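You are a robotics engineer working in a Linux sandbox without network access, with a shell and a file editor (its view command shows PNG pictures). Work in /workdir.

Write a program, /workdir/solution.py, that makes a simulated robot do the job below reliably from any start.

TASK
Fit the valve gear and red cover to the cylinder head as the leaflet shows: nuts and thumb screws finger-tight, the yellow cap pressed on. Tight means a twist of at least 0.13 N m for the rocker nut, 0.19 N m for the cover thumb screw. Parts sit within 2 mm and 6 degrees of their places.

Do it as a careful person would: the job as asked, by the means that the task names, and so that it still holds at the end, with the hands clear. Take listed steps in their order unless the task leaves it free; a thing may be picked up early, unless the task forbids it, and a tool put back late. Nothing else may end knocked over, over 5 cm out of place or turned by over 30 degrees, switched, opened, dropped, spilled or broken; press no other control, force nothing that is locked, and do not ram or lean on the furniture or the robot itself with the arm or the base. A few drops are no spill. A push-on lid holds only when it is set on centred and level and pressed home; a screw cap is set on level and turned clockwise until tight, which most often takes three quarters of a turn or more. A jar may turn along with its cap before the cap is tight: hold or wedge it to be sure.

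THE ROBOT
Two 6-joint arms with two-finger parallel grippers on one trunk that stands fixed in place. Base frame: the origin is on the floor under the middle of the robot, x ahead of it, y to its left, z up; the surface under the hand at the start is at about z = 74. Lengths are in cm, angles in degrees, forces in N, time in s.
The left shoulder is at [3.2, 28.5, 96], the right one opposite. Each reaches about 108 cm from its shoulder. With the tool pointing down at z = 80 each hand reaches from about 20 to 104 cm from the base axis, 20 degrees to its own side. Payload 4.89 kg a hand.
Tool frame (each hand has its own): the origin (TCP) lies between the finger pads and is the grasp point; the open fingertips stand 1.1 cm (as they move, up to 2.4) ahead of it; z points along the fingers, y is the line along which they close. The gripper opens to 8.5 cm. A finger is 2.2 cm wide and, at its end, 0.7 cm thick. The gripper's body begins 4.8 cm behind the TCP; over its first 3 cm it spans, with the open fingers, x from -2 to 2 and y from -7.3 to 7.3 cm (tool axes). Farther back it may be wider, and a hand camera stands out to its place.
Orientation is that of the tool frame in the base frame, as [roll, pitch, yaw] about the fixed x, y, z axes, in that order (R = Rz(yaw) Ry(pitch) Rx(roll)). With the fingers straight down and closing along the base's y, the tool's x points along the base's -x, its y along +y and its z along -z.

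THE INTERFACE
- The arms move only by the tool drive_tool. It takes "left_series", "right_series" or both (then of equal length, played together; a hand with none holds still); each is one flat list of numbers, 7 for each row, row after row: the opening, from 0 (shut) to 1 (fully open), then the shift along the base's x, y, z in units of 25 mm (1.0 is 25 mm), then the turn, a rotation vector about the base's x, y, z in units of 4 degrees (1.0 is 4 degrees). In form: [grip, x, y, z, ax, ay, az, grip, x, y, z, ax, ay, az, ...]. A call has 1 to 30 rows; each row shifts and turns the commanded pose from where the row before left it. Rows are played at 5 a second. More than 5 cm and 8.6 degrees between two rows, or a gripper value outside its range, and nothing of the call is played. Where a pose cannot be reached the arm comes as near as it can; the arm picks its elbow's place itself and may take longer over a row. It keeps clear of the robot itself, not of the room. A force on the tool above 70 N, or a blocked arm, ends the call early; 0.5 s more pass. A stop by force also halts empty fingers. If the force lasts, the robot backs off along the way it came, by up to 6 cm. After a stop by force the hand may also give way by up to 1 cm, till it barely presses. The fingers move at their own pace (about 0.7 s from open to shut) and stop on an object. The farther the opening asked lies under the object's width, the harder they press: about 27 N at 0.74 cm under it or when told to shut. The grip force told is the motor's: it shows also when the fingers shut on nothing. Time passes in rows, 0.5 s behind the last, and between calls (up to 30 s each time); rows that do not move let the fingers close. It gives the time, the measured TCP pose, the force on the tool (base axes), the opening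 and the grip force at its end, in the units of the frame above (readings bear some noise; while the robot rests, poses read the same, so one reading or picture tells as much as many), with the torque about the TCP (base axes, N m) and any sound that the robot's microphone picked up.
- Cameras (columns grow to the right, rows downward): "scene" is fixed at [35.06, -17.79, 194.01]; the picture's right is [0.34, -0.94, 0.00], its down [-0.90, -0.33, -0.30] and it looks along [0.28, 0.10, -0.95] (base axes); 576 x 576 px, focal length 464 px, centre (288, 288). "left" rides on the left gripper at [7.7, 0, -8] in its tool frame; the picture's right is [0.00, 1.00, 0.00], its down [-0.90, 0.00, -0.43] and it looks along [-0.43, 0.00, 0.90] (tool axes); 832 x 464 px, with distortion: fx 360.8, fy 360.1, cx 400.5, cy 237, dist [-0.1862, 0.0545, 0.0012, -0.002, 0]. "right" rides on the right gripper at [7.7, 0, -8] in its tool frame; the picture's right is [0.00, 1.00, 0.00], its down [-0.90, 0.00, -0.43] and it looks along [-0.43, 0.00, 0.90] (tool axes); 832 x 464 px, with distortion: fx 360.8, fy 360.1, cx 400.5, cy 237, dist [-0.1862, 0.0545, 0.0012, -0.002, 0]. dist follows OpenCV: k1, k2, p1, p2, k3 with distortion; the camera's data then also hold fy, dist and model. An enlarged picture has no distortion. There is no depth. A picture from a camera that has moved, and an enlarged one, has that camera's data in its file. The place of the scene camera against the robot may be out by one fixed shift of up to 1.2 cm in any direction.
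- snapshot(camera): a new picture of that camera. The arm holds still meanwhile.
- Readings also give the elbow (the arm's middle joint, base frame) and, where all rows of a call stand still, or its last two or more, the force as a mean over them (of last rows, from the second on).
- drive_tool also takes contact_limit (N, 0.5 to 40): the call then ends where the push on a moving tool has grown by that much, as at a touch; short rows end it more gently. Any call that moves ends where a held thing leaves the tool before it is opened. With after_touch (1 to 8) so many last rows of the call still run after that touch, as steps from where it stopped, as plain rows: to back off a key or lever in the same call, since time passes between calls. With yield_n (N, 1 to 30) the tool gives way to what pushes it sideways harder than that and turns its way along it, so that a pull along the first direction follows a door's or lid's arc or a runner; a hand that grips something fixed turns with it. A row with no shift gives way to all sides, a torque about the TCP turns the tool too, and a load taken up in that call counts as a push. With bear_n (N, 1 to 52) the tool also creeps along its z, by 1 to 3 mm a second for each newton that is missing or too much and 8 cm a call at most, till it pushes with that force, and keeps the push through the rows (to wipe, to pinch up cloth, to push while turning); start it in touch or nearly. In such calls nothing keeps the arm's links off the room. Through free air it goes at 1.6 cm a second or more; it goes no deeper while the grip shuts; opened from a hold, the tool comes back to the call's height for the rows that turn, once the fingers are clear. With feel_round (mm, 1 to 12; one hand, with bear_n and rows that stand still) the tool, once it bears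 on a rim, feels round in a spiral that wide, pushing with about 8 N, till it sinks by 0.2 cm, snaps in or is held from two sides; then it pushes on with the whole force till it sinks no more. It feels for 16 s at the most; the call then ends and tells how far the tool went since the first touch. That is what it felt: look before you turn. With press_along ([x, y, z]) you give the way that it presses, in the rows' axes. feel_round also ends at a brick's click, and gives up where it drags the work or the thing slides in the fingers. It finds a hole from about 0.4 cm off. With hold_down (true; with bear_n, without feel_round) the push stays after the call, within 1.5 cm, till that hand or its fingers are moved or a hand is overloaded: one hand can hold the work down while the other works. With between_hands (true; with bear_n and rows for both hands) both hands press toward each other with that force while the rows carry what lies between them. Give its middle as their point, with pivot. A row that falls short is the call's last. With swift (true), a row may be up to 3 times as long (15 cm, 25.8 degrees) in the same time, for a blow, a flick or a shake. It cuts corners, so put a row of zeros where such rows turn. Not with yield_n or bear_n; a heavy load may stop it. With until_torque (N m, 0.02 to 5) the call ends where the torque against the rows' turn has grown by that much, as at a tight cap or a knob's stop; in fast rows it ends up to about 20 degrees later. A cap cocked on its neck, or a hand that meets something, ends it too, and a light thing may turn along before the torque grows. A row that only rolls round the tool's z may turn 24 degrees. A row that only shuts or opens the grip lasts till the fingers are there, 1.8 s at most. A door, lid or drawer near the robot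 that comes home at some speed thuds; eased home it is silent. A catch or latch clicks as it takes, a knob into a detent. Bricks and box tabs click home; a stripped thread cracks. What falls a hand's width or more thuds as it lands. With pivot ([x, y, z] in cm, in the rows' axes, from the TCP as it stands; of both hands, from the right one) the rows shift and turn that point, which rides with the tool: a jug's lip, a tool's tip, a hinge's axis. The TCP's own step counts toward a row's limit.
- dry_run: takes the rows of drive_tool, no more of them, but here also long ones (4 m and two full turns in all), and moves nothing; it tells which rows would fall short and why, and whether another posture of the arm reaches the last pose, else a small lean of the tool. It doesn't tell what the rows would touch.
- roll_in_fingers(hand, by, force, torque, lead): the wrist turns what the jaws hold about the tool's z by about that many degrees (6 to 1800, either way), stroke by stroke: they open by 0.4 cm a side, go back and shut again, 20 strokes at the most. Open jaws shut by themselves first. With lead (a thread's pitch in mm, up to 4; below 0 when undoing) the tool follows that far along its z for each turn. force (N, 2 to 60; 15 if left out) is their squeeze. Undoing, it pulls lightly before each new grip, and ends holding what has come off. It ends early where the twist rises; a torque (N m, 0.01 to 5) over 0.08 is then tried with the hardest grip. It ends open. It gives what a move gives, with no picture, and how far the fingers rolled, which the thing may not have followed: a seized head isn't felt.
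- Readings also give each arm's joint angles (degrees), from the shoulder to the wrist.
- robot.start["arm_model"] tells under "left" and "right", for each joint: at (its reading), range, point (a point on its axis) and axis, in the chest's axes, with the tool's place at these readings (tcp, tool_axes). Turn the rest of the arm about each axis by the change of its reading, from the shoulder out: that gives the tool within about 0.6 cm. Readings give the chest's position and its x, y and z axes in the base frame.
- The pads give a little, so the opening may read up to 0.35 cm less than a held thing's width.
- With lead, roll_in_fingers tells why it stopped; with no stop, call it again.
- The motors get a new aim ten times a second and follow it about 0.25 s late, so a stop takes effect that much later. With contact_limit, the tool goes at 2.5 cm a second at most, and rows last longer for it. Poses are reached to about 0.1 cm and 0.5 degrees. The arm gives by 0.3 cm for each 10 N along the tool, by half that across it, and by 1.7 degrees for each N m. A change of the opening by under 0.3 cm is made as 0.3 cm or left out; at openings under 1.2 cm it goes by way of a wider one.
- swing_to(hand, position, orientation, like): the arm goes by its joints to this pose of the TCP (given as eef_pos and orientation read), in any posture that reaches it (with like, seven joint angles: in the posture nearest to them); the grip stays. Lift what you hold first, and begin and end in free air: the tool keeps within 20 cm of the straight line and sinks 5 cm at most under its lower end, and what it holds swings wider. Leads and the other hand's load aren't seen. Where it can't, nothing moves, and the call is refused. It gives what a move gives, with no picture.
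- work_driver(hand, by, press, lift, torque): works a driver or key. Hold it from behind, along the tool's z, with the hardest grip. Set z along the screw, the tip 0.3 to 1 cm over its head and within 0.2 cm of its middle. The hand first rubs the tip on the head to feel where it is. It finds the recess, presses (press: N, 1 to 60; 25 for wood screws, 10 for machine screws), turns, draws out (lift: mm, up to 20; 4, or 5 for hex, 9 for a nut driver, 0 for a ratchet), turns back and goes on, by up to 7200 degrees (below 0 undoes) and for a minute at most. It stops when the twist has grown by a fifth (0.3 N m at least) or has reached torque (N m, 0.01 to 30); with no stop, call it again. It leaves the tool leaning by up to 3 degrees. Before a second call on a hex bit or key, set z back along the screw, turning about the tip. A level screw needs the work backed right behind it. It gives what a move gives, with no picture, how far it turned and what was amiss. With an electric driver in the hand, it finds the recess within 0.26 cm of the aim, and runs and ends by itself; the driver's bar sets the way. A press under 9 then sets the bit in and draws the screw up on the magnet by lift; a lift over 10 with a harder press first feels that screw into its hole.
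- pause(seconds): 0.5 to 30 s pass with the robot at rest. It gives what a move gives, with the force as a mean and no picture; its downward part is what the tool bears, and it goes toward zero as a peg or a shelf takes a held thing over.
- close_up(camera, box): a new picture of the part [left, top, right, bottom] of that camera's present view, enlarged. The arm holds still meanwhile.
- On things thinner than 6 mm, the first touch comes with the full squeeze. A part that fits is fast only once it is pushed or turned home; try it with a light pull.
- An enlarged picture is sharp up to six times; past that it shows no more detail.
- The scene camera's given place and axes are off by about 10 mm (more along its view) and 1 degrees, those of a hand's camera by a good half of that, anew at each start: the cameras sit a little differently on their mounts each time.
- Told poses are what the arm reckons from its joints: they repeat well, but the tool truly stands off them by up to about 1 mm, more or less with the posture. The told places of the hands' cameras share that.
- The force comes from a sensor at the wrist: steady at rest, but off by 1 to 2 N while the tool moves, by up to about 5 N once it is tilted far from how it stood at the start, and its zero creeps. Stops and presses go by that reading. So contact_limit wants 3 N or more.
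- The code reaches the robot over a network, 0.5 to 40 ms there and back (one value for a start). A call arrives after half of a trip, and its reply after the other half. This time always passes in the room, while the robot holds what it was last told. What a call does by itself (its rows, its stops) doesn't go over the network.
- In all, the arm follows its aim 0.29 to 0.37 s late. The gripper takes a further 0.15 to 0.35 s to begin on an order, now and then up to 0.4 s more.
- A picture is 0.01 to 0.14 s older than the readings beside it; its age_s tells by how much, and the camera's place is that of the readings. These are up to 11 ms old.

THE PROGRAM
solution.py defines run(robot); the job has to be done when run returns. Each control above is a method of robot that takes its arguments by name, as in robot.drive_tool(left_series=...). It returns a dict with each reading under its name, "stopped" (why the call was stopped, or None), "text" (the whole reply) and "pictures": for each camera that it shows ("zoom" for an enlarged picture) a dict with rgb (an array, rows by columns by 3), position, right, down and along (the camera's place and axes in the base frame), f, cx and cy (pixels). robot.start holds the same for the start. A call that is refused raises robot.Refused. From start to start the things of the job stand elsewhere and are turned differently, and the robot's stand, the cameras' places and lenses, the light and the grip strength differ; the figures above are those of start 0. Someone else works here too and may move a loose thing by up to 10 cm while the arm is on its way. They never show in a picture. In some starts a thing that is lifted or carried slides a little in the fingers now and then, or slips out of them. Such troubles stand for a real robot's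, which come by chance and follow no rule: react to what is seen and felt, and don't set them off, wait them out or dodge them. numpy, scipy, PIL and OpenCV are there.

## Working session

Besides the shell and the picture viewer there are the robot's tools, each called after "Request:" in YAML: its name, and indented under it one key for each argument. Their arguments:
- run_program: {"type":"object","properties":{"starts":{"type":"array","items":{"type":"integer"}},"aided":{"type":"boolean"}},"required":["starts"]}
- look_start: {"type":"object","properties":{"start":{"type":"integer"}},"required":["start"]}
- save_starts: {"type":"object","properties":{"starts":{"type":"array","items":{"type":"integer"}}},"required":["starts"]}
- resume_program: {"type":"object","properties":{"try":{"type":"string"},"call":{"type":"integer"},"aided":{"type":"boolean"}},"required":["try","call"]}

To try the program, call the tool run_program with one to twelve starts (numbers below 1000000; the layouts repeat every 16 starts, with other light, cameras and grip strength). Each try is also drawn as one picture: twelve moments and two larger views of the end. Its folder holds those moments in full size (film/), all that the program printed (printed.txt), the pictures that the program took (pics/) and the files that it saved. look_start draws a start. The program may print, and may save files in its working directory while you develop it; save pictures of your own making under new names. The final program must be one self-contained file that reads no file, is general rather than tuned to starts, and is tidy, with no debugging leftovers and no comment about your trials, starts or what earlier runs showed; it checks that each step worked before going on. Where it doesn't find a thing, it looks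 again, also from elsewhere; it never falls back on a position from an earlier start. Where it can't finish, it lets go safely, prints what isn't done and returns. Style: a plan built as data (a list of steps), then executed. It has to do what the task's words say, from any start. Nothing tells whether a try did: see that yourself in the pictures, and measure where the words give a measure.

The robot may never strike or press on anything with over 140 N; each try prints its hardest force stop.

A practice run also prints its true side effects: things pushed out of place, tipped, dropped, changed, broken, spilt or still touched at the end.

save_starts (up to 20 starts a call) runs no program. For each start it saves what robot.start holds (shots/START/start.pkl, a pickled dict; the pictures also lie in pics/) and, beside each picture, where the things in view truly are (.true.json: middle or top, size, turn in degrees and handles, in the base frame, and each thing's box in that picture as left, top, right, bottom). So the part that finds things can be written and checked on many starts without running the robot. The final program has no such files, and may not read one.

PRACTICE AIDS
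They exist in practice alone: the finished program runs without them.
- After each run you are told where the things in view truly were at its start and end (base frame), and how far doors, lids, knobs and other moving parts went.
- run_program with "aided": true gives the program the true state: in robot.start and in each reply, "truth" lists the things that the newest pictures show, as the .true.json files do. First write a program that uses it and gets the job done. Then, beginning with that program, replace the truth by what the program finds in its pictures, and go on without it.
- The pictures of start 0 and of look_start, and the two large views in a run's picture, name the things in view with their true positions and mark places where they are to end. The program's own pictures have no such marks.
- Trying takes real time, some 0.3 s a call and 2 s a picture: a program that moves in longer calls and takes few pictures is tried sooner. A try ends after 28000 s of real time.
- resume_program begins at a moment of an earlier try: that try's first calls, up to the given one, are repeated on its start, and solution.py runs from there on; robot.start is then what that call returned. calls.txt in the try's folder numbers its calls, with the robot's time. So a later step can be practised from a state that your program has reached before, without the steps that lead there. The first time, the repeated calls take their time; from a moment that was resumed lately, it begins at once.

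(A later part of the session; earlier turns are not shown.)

```bash
cd /workdir; cat src/40_arm* src/50_bench*
```

```text
# ---------------------------------------------------------------- the arms

CAMERA = Pose((7.7, 0, -8), turn(-25.5 * Y) @ turn(90 * Z))     # as mounted, in the tool frame
PICTURE = np.array([832, 464])
FULL_OPENING = 8.5


class Arm:
    """One arm with its gripper and its camera."""

    TOOL, WRIST, OFFSET, REACH = 24.2, 10.0, 13.4, 81.3

    def __init__(self, robot, side):
        self.robot, self.side = robot, side
        self.sign = 1 if side == "left" else -1
        chest = Pose(robot.start["chest position"], np.array(robot.start["chest axes"]).T)
        self.shoulder = chest @ robot.start["arm_model"][side]["point"][0]
        self.mount = CAMERA
        self.mat = None                 # the mat's colour in this camera
        self.read(robot.start, retake=True)
        self.asked = min(self.opening, FULL_OPENING)
        self.load = None                # what the hand holds, placed in the tool frame
        self.pinch = None               # where it holds that
        self.balked = []                # poses that it would not take, to keep clear of the robot itself

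    @property
    def held(self):
        """The load, placed in the base frame."""
        return self.load.moved(self.pose @ self.load.pose)

    def read(self, reply, retake=False):
        """Note the readings of a reply; retake if the call has chosen its own last pose."""
        turned = Rotation.from_euler("xyz", reply[self.side + "_orientation"], degrees=True)
        self.pose = Pose(reply[self.side + "_eef_pos"], turned.as_matrix())
        self.opening = reply[self.side + "_grip_width"]
        self.stopped = reply["stopped"] or ""
        self.heard = reply["text"].partition("heard:")[2].partition("\n")[0]
        retake = retake or np.linalg.norm(turn_vector(self.pose.R @ self.aim.R.T)) > 0.6
        self.aim = self.pose if retake else Pose(self.pose.p, self.aim.R)

    # ---- kinematics

    def wrist(self, p, axis):
        """The centres of the three wrist joints, from the tool back, for a TCP and a tool axis."""
        last = p - self.TOOL * axis
        x, y, _ = last - self.shoulder
        heading = np.arctan2(y, x) + self.sign * np.arcsin(min(1, self.OFFSET / np.hypot(x, y)))
        across = np.array([-np.sin(heading), np.cos(heading), 0])
        middle = last - self.WRIST * unit(np.cross(axis, across))
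        return last, middle, middle + self.sign * self.OFFSET * across

    def roll(self, pose):
        """The angle of the last joint."""
        last, middle, _ = self.wrist(pose.p, pose.axis)
        x, y, _ = (last - middle) @ pose.R
        return np.degrees(np.arctan2(-y, -x))

    def rolled(self, p, axis, roll):
        """The pose with this TCP, tool axis and angle of the last joint."""
        last, middle, _ = self.wrist(p, axis)
        x = turn(-roll * axis) @ unit(middle - last)
        return Pose(p, np.c_[x, np.cross(axis, x), axis])

    def slack(self, pose):
        """How much farther the arm could stretch; below 0 if it cannot take this pose."""
        _, middle, first = self.wrist(pose.p, pose.axis)
        if abs(self.roll(pose)) > 170 or abs(unit(first - middle) @ pose.axis) > 0.92:
            return -1.0
        stretch = np.linalg.norm(first - self.shoulder)
        return min(self.REACH - stretch, stretch - 20)

    def body(self, pose, skin_points):
        """Points all over the gripper and the wrist."""
        return np.vstack([pose @ skin_points] + [joint + 7 * BALL for joint in self.wrist(pose.p, pose.axis)])

    def between(self, a, b, step):
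        """Poses along the straight way from a to b that keep the last joint within its range."""
        rolls = np.array([self.roll(a), self.roll(b)])
        swing = np.hypot(rolls[1] - rolls[0], angle_between(a.axis, b.axis))
        swing = max(swing, np.linalg.norm(turn_vector(b.R @ a.R.T)))
        distance = np.linalg.norm(b.p - a.p)
        count = max(1, int(np.ceil(max(distance / step, (swing + min(swing, 1.5 * distance)) / 7.5))))
        shares = np.arange(1, count + 1) / count
        if swing < 1:
            return [Pose(a.p + share * (b.p - a.p), b.R) for share in shares]
        return [self.rolled(a.p + share * (b.p - a.p), unit(a.axis + share * (b.axis - a.axis)),
                            rolls @ (1 - share, share)) for share in shares]

    # ---- motion

    def drive(self, poses, **options):
        """Go through the poses, one a row. Tells whether the arm got to the end."""
        for first in range(0, len(poses), 30):
            rows, before = [], self.aim if first == 0 else poses[first - 1]
            for pose in poses[first:first + 30]:
                rows += [self.asked / FULL_OPENING, *(pose.p - before.p) / 2.5, *turn_vector(pose.R @ before.R.T) / 4]
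                before = pose
            reply = self.robot.drive_tool(**{self.side + "_series": [float(value) for value in rows]}, **options)
            self.aim = before
            self.read(reply, retake=bool(reply["stopped"]) or "bear_n" in options)
            if self.load and self.opening < 0.55 * self.pinch.width or "left the tool" in self.stopped:
                dropped, self.load = self.load, None
                raise Trouble(f"the {dropped.shape.name if dropped else 'load'} slipped out of the {self.side} hand")
            if self.stopped:
                return False
        return True

    def move(self, goal, step=4.0, rest=0, **options):
        """Go straight to a pose, step cm a row, and stand still there for some rows."""
        goal = Pose(self.aim.p + np.round(goal.p - self.aim.p, 1), goal.R)
        return self.drive(self.between(self.aim, goal, step) + [goal] * rest, **options)

    def go(self, goal, step=4.0, rest=2, **options):
        """Move through free air."""
        if not self.move(goal, step, rest, **options) or np.linalg.norm(self.pose.p - goal.p) > 1:
            self.balked += [] if self.stopped else [goal]
            raise Trouble(f"the {self.side} arm did not get through ({self.stopped or 'out of reach'})")

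    def trim(self, goal):
        """Take out what is left of the hand's distance from a pose."""
        for _ in range(3):
            if np.abs(goal.p - self.pose.p)[:2].max() > 0.06 or np.linalg.norm(turn_vector(goal.R @ self.aim.R.T)) > 0.4:
                self.go(goal, 1.0)

    def feel_down(self, height, step=0.2):
        """Lower the TCP toward a height; tells whether the hand or its load touched something."""
        return not self.move(self.aim.raised(height - self.aim.p[2]), step, contact_limit=5)

    def bear(self, force, seconds, **options):
        """Press straight down, and ease off again. Gives what was heard."""
        self.drive([self.aim] * round(5 * seconds), bear_n=force, press_along=[0.0, 0.0, -1.0], **options)
        heard = self.heard
        if not self.stopped:
            self.move(self.aim.raised(0.6 + 0.04 * force), 0.4, rest=3)
        return heard

    def set_opening(self, opening):
        self.asked = float(np.clip(opening, 0, FULL_OPENING))
        self.drive([self.aim])

    def close_on(self, pinch):
        """Shut the fingers, and open them again if they have not met something of the right width."""
        self.pinch = pinch
        self.set_opening(0)
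        found = abs(self.opening - pinch.width) < 0.35
        if not found:
            self.set_opening(max(self.opening + 0.9, pinch.opening))
        return found

    def roll_by(self, angle, **options):
        """Turn what is between the fingers, stroke by stroke. Gives how far they rolled."""
        reply = self.robot.roll_in_fingers(hand=self.side, by=angle, **options)
        self.read(reply, retake=True)
        self.asked = self.opening
        return reply["fingers rolled"]

    # ---- camera

    def aimed(self, point, distance, axes):
        """The pose with these tool axes from which the camera sees the point, clear of the fingers."""
        sight = (Pose(R=axes) @ self.mount) @ (distance * unit(Z - 0.15 * Y))
        return Pose(point - sight, axes)

    def look(self, point=None, size=None):
        """A picture of so many cm around a point, or of all that the camera sees above the fingers."""
        corners = np.array([90, 0, 710, 346])
        if point is not None:
            x, y, depth = (self.pose @ self.mount).inverse() @ point
            square = (x * x + y * y) / depth ** 2
            centre = 360.5 * np.array([x, y]) / depth * (1 - 0.186 * square + 0.0545 * square ** 2) + (400.5, 237)
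            half = PICTURE / 2 * np.clip(360.5 * size / depth / PICTURE[1], 1 / 6, 1)
            centre = np.clip(centre, half, PICTURE - half)
            corners = np.r_[centre - half, centre + half]
        reply = self.robot.close_up(camera=self.side, box=[float(value) for value in corners])
        return View(reply["pictures"]["zoom"], self, close=point is not None)

    def look_at(self, thing, margin=1.5):
        return self.look(thing.middle, np.linalg.norm(np.ptp(thing.corners, axis=0)) + 2 * margin)


# ---------------------------------------------------------------- what stands on the bench

CELL = 0.25
ROWS, COLUMNS = span(28, 110, CELL), span(-70, 70, CELL)
CELLS = grid(ROWS, COLUMNS, [TABLE])
NEAR = ((28, 104), (-60, 60))       # where parts are sought
STOCK = {LEAFLET: 1, COVER: 1, BLOCK: 1, PUSHROD: 4, CAP: 1, ROCKER: 4, SCREW: 2, COLLAR: 4, NUT: 4}
PARTS = (CAP, ROCKER, SCREW, COLLAR, NUT, PUSHROD)


def patches(marked, width, rim=0.0):
    """The cells of each patch of marked cells that is at least so wide, with a rim round it; the largest first."""
    image = marked.reshape(len(ROWS), len(COLUMNS)).astype(np.uint8)
    image = cv2.morphologyEx(image, cv2.MORPH_OPEN, np.ones([round(width / CELL)] * 2))
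    count, labels = cv2.connectedComponents(cv2.dilate(image, np.ones([1 + round(2 * rim / CELL)] * 2)))
    return sorted((CELLS[labels.ravel() == label] for label in range(1, count)), key=len, reverse=True)


def enclosing(cells):
    """The centre, the size and the yaw of the smallest rectangle round some cells."""
    return cv2.minAreaRect(cells[:, :2].astype(np.float32))


def likeness(views, thing):
    """About 1 for a thing that is there, under 0.6 for one that is not."""
    edges, tints = judge(views, thing, 0.06 if views[0].close else 0.1)
    return edges / thing.shape.fair * min(1, 1.6 * tints)


def settle(views, thing, step, width=3):
    """Fit the place and the yaw of a rough match closely, and score it."""
    thing = refine(views, home_in(views, thing, step, 0.06, width), (0.3, 0.3, 0, 0, 0, 5), (0.2, 0.12, 0.08))
    return replace(thing, score=likeness(views, thing))


class Bench:
    """What is known of the bench: its outline, and the things on it."""

    def __init__(self):
        self.head = None
        self.things = []
        self.outline = None
        self.doubted = []               # finds that may not lie as they seemed to from afar

    def others(self, *without):
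        return [thing for thing in self.things if thing not in without]

    def obstacles(self, *without):
        return Obstacles(self.others(*without))

    def loose(self, shape):
        return [thing for thing in self.things if thing.shape is shape and not thing.seat]

    def lacking(self, shape):
        return STOCK[shape] - sum(thing.shape is shape for thing in self.things)

    def burdened(self, thing):
        """Whether another part leans on this thing or lies across it."""
        return any(other.propped and (not thing.propped or other.point[2] > thing.point[2])
                   and Obstacles([thing]).gaps(other.skin).min() < 0.4
                   for shape in PARTS for other in self.loose(shape) if other is not thing and other.tilt > 1)

    @property
    def work(self):
        """What the next part goes onto: the head, or the cover once that is on."""
        return next((thing for thing in self.things if thing.shape is COVER and thing.seat), self.head)

    def place_work(self, pose):
        self.head.pose = pose
        for thing in self.things:
            if thing.seat:
                thing.pose = pose @ thing.seat

    def inside(self, points):
        """How far points lie within the outline of the mat."""
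        return -(points[:, :2] @ self.outline[:, :2].T + self.outline[:, 2]).max(1)

    def admit(self, views, finds, least):
        """Add the finds that score at least so well, the best first, but none that a better one accounts for."""
        for find in sorted(finds, key=lambda thing: -thing.score):
            double = any(np.linalg.norm(old.point - find.point) < 0.85 * pinch.width
                         for old in self.loose(find.shape) for pinch in find.shape.pinches[:1])
            if (find.score > least and self.lacking(find.shape) and not double
                    and self.obstacles().gaps(find.corners).min() > -0.6 and likeness(views, find) > 0.7 * least):
                self.things.append(find)
                views[:] = [view.without([find]) for view in views]

    def discover(self, views, shapes, least):
        """Add the lacking things of these shapes that lie on the mat in their usual way."""
        bare, finds = [view.without(self.things) for view in views], []
        for shape in filter(self.lacking, shapes):
            step = np.clip(shape.radius / 18, 0.25, 0.9)
            points = tinted(bare, shape, NEAR, step)
            for guess in search(bare, shape, shape.rests[0], points[self.inside(points) > 0], step,
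                                2 * self.lacking(shape) + 3, self.obstacles()):
                if not any(old.shape is shape and np.linalg.norm(old.point - guess.point) < 2 for old in self.doubted):
                    finds.append(settle(bare, guess, step / 2))
        self.admit(bare, finds, least)

    def hiding_places(self, views):
        """Where which parts may lie: any where something unknown covers the mat, compact ones on top of the work."""
        bare = [view.without(self.things) for view in views]
        covered = (tint_share(bare, MAT, CELLS + 0.5 * Z) < 0.55) & (self.inside(CELLS) > 0.5)
        unknown = [patch for patch in patches(covered, 0.5, 0.5) if np.abs(patch[:, 1]).max() < NEAR[1][1]
                   and np.mean(tint_share(bare, RED, patch + 0.5 * Z) > 0.5) < 0.15]
        top = self.work.shape.solids[0][:, 2].max()
        halves = [self.work.pose @ grid(span(-6, 6, CELL), side * span(0, 11.5, CELL), [top]) for side in (-1, 1)]
        return [(patch, PARTS) for patch in unknown[:5]] + [(half, (CAP, ROCKER, COLLAR, NUT)) for half in halves]

    def recognise(self, views, place, shape):
        """How close views may show a part at a place, however it lies; one that leans is sought by its foot."""
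        guesses, finds, obstacles = [], [], self.obstacles()
        for tilt in (*shape.rests, *shape.leans):
            model = replace(shape, mark=0.5) if tilt in shape.leans and tilt < 90 else shape
            guesses += [home_in(views, guess, CELL / 2, CELL / 2, 2) for guess in search(views, model, tilt, place, CELL, 2, obstacles)]
        guesses = sorted(guesses, key=lambda thing: -thing.score)[:8]
        if shape is ROCKER:                     # it looks much the same with its ends or its faces swapped
            guesses += [guess.moved(guess.pose.turned(turn(180 * axis), guess.pose @ (0.6, 0, 0.7)))
                        for guess in guesses[:4] for axis in guess.pose.R.T]
        for guess in guesses:
            free = replace(refine(views, guess, (0.5, 0.5, 0.1, 8, 8, 8), (0.5, 0.3, 0.2, 0.12, 0.08, 0.06)), shape=shape)
            for find in [free] if free.propped else [refine(views, free.toppled(), (0.2, 0.2, 0, 0, 0, 3), (0.12, 0.06))]:
                if abs(find.corners[:, 2].min() - place[0, 2]) < 0.4 and Obstacles([find]).gaps(place + 0.5 * Z).min() < 0.2:
                    afloat = find.propped and obstacles.gaps(find.skin).min() > 0.6
                    finds.append(replace(find, score=likeness(views, find) - 0.1 * afloat))
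        return finds

    def discover_rods(self, views):
        """Add the pushrods that stand in the holes of their block."""
        rods = [Thing(PUSHROD, block.pose @ Pose((0, y, 0.6))) for block in self.loose(BLOCK) for y in BLOCK_HOLES]
        for rod in rods:
            rod.score = judge(views, rod, 0.1)[0]
        rods.sort(key=lambda rod: -rod.score)
        self.things += [rod for rod in rods[:self.lacking(PUSHROD)] if rod.score > 0.19]

    def add_clutter(self, views, width, height, apart):
        """Note as boxes whatever else covers the mat, so far apart from known things and their shadows."""
        covered = tint_share([view.without(self.things) for view in views], MAT, CELLS) < 0.3
        for patch in patches(covered & (self.inside(CELLS) > 1) & (self.obstacles().gaps(CELLS, 9) > apart), width):
            centre, size, yaw = enclosing(patch)
            solid = box(*((-side / 2 - 0.5, side / 2 + 0.5) for side in size), (0, height))
            self.things.append(Thing(Shape("clutter", None, [solid], {}), Pose((*centre, TABLE), turn(yaw * Z))))

    def take_stock(self, views):
        """Find all that is not yet fitted anew, the big things first."""
        self.things = [thing for thing in self.things if thing.seat or thing.shape in (HEAD, LEAFLET)]
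        mat = np.vstack(patches(tint_share(views, MAT, CELLS) > 0.5, 7))
        self.outline = ConvexHull(cv2.boxPoints(enclosing(mat))).equations
        for shape in (LEAFLET, COVER, BLOCK):
            self.discover(views, [shape], 0.62)
        self.discover_rods(views)
        self.add_clutter(views, 5, 14, 1)
        self.discover(views, PARTS, 0.85)
```

```bash
cd /workdir; cat src/60_robot* src/70_planning*
```

```text
# ---------------------------------------------------------------- moving about and looking round

OVERVIEWS = ((54, 24, -25), (54, 5, 0), (44, 14, 0), (64, 14, -10))          # x, y and yaw, for the left arm
CALIBRATION_VIEWS = (                                                        # yaw, tilt, distance, sideways
    (0, 0, 34, 0), (0, 0, 28, 10), (0, -25, 26, 0), (0, 0, 26, -10), (35, 10, 28, 0), (80, -15, 26, 7), (125, 0, 24, 0),
    (60, 20, 30, -7), (0, 0, 21, 0), (-45, 20, 24, 0), (-90, 0, 34, -8), (-135, -10, 26, 5), (-175, 0, 22, 0))
SURVEYS = (                                                                  # x, y, yaw, tilt, distance
    ((46, 12, 0, 15, 40), (46, 38, 0, 15, 40), (68, 38, 0, 15, 40), (68, 12, 0, 15, 40), (88, 12, 0, 8, 40), (88, 38, 0, 8, 40)),
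    ((46, 6, 20, 5, 34), (46, 32, -20, 5, 34), (64, 44, -40, 10, 34), (62, 16, 60, 15, 34), (76, 4, 30, 25, 34),
     (80, 26, -30, 20, 34), (92, 20, 0, 0, 40), (90, 44, 0, 0, 40)))


class Scout:
    """Moves the arms about the bench, clear of all that is known, and finds things."""

    def __init__(self, robot):
        self.robot = robot
        self.arms = [Arm(robot, "left"), Arm(robot, "right")]
        self.bench = Bench()
        self.surveys = 0

    # ---- travel

    def clearance(self, arm, margin=1.5):
        """A test of whether the hand and its load stand clear in a pose."""
        obstacles, points = self.bench.obstacles(), gripper_skin(round(max(arm.opening, arm.asked), 1))
        if arm.load:
            points = np.vstack([points, arm.load.skin])

        def clear(pose):
            body = arm.body(pose, points)
            return arm.slack(pose) >= 0 and body[:, 2].min() > TABLE + margin and obstacles.gaps(body).min() > margin
        return clear

    def low_way(self, arm, goal):
        """The first part of the way to a high goal: it rises only where it must, so a load cannot fall far."""
        clear, poses = self.clearance(arm), [arm.aim]
        ahead = 3 * unit((goal.p - arm.aim.p) * (1, 1, 0) + 1e-9)
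        while poses[-1].p[2] < goal.p[2] - 2 and arm.slack(poses[-1].raised(2)) >= 0:
            level = arm.between(poses[-1], goal.raised(poses[-1].p[2] - goal.p[2]), 2.0)
            poses += takewhile(lambda pose: clear(pose) and clear(pose.shifted(ahead)), level)
            poses.append(poses[-1].raised(2 * (arm.slack(poses[-1].raised(2)) >= 0)))
        return poses[1:]

    def route(self, arm, goal):
        """The lowest way up, across and down to the goal that keeps the hand and its load clear."""
        clear = self.clearance(arm)

        def climb(pose, height):
            """Straight up as far as the arm reaches, and the rest of the way toward the shoulder."""
            top = pose
            while top.p[2] < height - 0.05 and arm.slack(top.raised(min(1, height - top.p[2]))) >= 0:
                top = top.raised(min(1, height - top.p[2]))
            inner = top.raised(height - top.p[2])
            for _ in range(20):
                if arm.slack(inner) < 0:
                    inner = inner.shifted(unit((arm.shoulder - inner.p) * (1, 1, 0)))
            return top, inner

        for extra in span(0, 30, 2):
            height = max(arm.aim.p[2], goal.p[2]) + extra
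            stops = [*climb(arm.aim, height), *climb(goal, height)[::-1]]
            if all(clear(pose) for a, b in zip(stops, stops[1:]) for pose in arm.between(a, b, 2.0)):
                return stops
        raise Trouble(f"the {arm.side} arm finds no clear way")

    def travel(self, arm, goal):
        """Take a hand to a pose in free air. The other arm makes room first."""
        for other in self.arms:
            if other is not arm and np.linalg.norm(other.pose.p - self.parking(other).p) > 2:
                self.follow(other, self.parking(other))
        self.follow(arm, goal)

    def follow(self, arm, goal):
        if arm.load and not arm.drive(self.low_way(arm, goal)):
            raise Trouble(f"the {arm.side} arm did not get through ({arm.stopped})")
        for stop in self.route(arm, goal) + [goal]:
            if stop.p[2] < min(arm.aim.p[2] - 1, 92):
                arm.go(stop, step=1.0, contact_limit=10)
            elif np.linalg.norm(stop.p - arm.aim.p) > 0.15 or not np.allclose(stop.R, arm.aim.R, atol=0.002):
                arm.go(stop, step=3.0 if arm.load else 4.5)

    @staticmethod
    def parking(arm):
        return Pose((42, 56 * arm.sign, 110), pointing_down(0))

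    def can_stand(self, arm, pose, margin=2.5):
        body = arm.body(pose, gripper_skin(FULL_OPENING))
        return arm.slack(pose) > 0.5 and self.bench.obstacles().gaps(body).min() > margin

    # ---- finding the head, and calibrating on it

    def find_head(self):
        for (x, y, yaw), arm in product(OVERVIEWS, self.arms):
            self.travel(arm, Pose((x, y * arm.sign, 114), pointing_down(yaw * arm.sign)))
            view = arm.look()
            arm.mat = view.mat_chroma()
            guesses = search([view], HEAD, 0, tinted([view], HEAD, ((45, 92), (-30, 30)), 0.6), 0.6, 8)
            head = max((home_in([view], guess, 0.3, 0.15, 5) for guess in guesses), key=lambda thing: thing.score)
            head = refine([view], head, (1, 1, 0.7, 0, 0, 3), (0.4, 0.3, 0.2))
            if judge([view], head, 0.15)[0] > 0.45:
                self.bench.head = head
                self.bench.things.append(head)
                return
        raise Trouble("the cylinder head was not found")

    def calibrate(self, arm):
        """Find how the camera sits on the hand, from views of the head from all sides."""
        head = self.bench.head
        for farther in (0, 4):
            arm.mount, views = CAMERA, []
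            for yaw, tilt, distance, sideways in CALIBRATION_VIEWS:
                axes = pointing_down(yaw * arm.sign, tilt)
                pose = arm.aimed(head.point + Z + sideways * arm.sign * axes[:, 1], distance + farther, axes)
                if self.can_stand(arm, pose):
                    self.travel(arm, pose)
                    views.append(arm.look(head.point + Z, 17))
                    if arm.mat is None:
                        arm.mat = arm.look().mat_chroma()
            if views and fit_mount(views, head):
                return
        raise Trouble(f"the {arm.side} camera could not be calibrated")

    # ---- finding the parts

    def lookout(self, arm, point, yaw, tilt, distance):
        """A pose high over the bench from which the camera sees a point, leaning outward if need be."""
        for less in range(0, 60, 4):
            pose = arm.aimed(point, distance + less / 4, pointing_down(yaw, tilt - less))
            pose = pose.raised(max(0, (98 if self.bench.loose(LEAFLET) else 104) - pose.p[2]))
            if self.can_stand(arm, pose):
                return pose
        return None

    def survey(self):
        """Look over the whole bench with both cameras, from other places than last time."""
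        views = []
        for arm in sorted(self.arms, key=lambda arm: abs(arm.pose.p[1])):
            arm.set_opening(FULL_OPENING)
            for x, y, yaw, tilt, distance in SURVEYS[self.surveys % len(SURVEYS)]:
                if pose := self.lookout(arm, np.array([x, y * arm.sign, TABLE]), yaw * arm.sign, tilt, distance):
                    self.travel(arm, pose)
                    views.append(arm.look())
        self.surveys += 1
        self.bench.take_stock(views)
        self.seek_tumbled(self.bench.hiding_places(views))
        self.bench.add_clutter(views, 0.75, 2, 3)

    def seek_tumbled(self, places):
        """Look closely for lacking parts that have tumbled or lean on something; weak finds wait for better ones."""
        weak = []
        for place, shapes in places:
            shapes = list(filter(self.bench.lacking, shapes))
            views = self.look_round(place, shapes) if shapes else []
            if len(views) > 1:
                finds = [find for shape in shapes for find in self.bench.recognise(views, place, shape)]
                self.bench.admit(views, finds, 0.85)
                weak += [(find, views) for find in finds]
        for find, views in sorted(weak, key=lambda pair: -pair[0].score):
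            self.bench.admit(views, [find], 0.6)

    def look_round(self, place, shapes):
        """Views of a place from all sides that leave room for these shapes, without what is known."""
        point = (place.min(0) + place.max(0)) / 2 + Z
        size = max(np.ptp(place, axis=0).max() + 4, *(2.2 * shape.radius for shape in shapes))
        arm, views = max(self.arms, key=lambda arm: arm.sign * point[1]), []
        for yaw in (110, 20, -70, -160):
            if pose := self.lookout(arm, point, yaw * arm.sign, -4, 32):
                self.travel(arm, pose)
                views.append(arm.look(point, size).without(self.bench.things, 0.1))
        return views

    def get_ready(self):
        """Find the head, calibrate both cameras on it, and find the parts."""
        self.find_head()
        for arm in self.arms:
            self.calibrate(arm)
        while self.surveys < 3 and any(self.bench.lacking(shape) for shape in STOCK):
            self.survey()


# ---------------------------------------------------------------- choosing how to hold and place a thing

LOOK = 8.0          # the height over a grasp from which a thing is first looked at
HOVER = 0.3         # allows for the fingers' sweep as they open over the mat


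def grasps(thing):
    """Tool poses that pinch a thing as it lies and keep the fingertips off its support."""
    for pinch in thing.shape.pinches:
        point = thing.pose @ pinch.point
        for closing in pinch.closings @ thing.pose.R.T:
            room = min(pinch.drop, point[2] - TABLE - 0.15 - (pinch.width / 2 + 1.1) * abs(closing[2]))
            for tilt in range(-48, 49, 8) if abs(closing[2]) < 0.6 else ():
                axis = turn(tilt * closing) @ unit(closing * closing[2] - Z)
                across = np.cross(closing, axis)
                for aside in (0, 0.35, 0.7, 0.9):           # toward the lower corner of the pads
                    depth = min(pinch.drop, (room - (1.1 - aside) * abs(across[2])) / -axis[2])
                    if depth > 0.5 * pinch.drop:
                        break
                if depth > 0.15:
                    back = finger_reach(pinch.width) - min(depth, pinch.past)
                    yield pinch, Pose(point + np.sign(across[2]) * aside * across - back * axis, np.c_[across, closing, axis])


def spins(shape, pose, step=15):
    """The poses in which a shape looks the same as in this one."""
    return [pose @ Pose(R=turn(angle * Z)) for angle in range(0, 360, shape.symmetry or step)]


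def hovering(shape, poses):
    return [goal.raised(HOVER) for pose in poses for goal in spins(shape, pose, 30)]


def lean(tool):
    return angle_between(tool.axis, -Z)


def strain(arm, tool):
    """How awkward a pose is for an arm; infinite if it cannot get there from above."""
    slack = min(arm.slack(tool), arm.slack(tool.raised(LOOK)))
    if slack < 0.7 or any(np.linalg.norm(pose.p - tool.p) < 12 and np.linalg.norm(turn_vector(pose.R @ tool.R.T)) < 25
                          for pose in arm.balked):
        return np.inf
    return (max(0, 1 - slack / 4) + (lean(tool) / 30) ** 2 + (tool.R[2, 1] / 0.25) ** 2 + (arm.roll(tool) / 130) ** 2
            + max(0, -arm.sign * tool.p[1] / 25) ** 2)


def crowding(arm, tool, opening, obstacles):
    """How near the hand comes to other things; infinite if it would touch them."""
    body = arm.body(tool, gripper_skin(opening))
    hand = body[len(gripper_skin(opening)) - len(HAND_SKIN):]
    gap = min(obstacles.gaps(body, 1.5).min(), obstacles.gaps(hand, 2.0).min() - 0.5, hand[:, 2].min() - TABLE - 0.8)
    return np.inf if gap < 0.1 or body[:, 2].min() < TABLE + 0.05 else 1.5 * (1 - gap / 1.5) ** 2


def best_placing(arm, load, pinch, goals, steepest, obstacles, bound=np.inf):
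    """The cost and the goal that suit a load best; the goal is None if none costs under bound."""
    tools = [(goal @ load.inverse(), goal) for goal in goals]
    best = None
    for cost, tool, goal in sorted(((strain(arm, tool), tool, goal) for tool, goal in tools if lean(tool) < steepest),
                                   key=lambda option: option[0]):
        if cost >= bound:
            break
        cost += crowding(arm, tool, pinch.opening, obstacles)
        if cost < bound:
            bound, best = cost, goal
    return bound, best


@dataclass
class Way:
    """A way to pick up a thing."""
    arm: Arm
    thing: Thing
    pinch: Pinch
    tool: Pose

    @property
    def load(self):
        """How the thing will sit in the closed fingers."""
        return self.tool.inverse() @ self.thing.pose @ Pose(R=turn(self.pinch.skew * Z))


def best_way(arms, thing, goals, steepest, obstacles, fitting):
    """The easiest way to take a thing so that it can be set down at one of the goals, or None.

    For fitting, a thing is held by its first pinch, with its foot in sight of the camera.
    """
    options = [(strain(arm, tool) + 1.0 * (pinch is not thing.shape.pinches[0]) + abs(pinch.skew) / 25, Way(arm, thing, pinch, tool))
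               for (pinch, tool), arm in product(grasps(thing), arms)
               if not fitting or pinch is thing.shape.pinches[0] and (tool.inverse() @ thing.pose.p)[0] > -1.5]
    bound, best = np.inf, None
    for cost, way in sorted(options, key=lambda option: option[0]):
        if cost >= bound:
            break
        load = way.load
        if all(lean(goal @ load.inverse()) >= steepest for goal in goals):
            continue
        cost += crowding(way.arm, way.tool, way.pinch.opening, obstacles)
        if cost < bound:
            eyes = [(way.tool.raised(height) @ way.arm.mount).p for height in (LOOK, 2)]
            cost += sum(2.0 for eye in eyes if not obstacles.in_sight(thing.point, eye))
            placing, goal = best_placing(way.arm, load, way.pinch, goals, steepest, obstacles, bound - cost)
            if goal:
                bound, best = cost + placing, way
    return best


def release_tilts(thing):
    """The tilts with which a thing may be let go, the best first; it drops the last bit into a rest."""
    rests = thing.shape.rests[:thing.shape.rests.index(thing.rest) + 1]
    return [rest + short * np.sign(thing.tilt - rest)
            for rest in rests for short in (0, 22) if short <= abs(thing.tilt - rest)]


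def free_poses(bench, thing, tilt):
    """Poses with this tilt in which a thing can be left on a roomy patch of the mat, within easy reach."""
    spots, obstacles = grid(span(40, 70, 2), span(-44, 44, 2), [TABLE]), bench.obstacles(thing)
    room = np.minimum(obstacles.gaps(spots, 16), bench.inside(spots))
    merit = np.minimum(room, 8 + 0.5 * thing.shape.radius) - 0.02 * np.linalg.norm(spots - thing.point, axis=1)
    poses = []
    for _ in range(3):
        spot = spots[merit.argmax()]
        merit[np.linalg.norm(spots - spot, axis=1) < 8] = -np.inf
        for sample, yaw in product(thing.shape.lying(tilt), range(0, 360, 30)):
            left = sample.moved(sample.pose.turned(turn(yaw * Z), sample.middle).shifted((spot - sample.middle) * (1, 1, 0)))
            if min(obstacles.gaps(left.skin).min(), bench.inside(left.corners).min()) > 1:
                poses.append(left.pose)
    return poses
```

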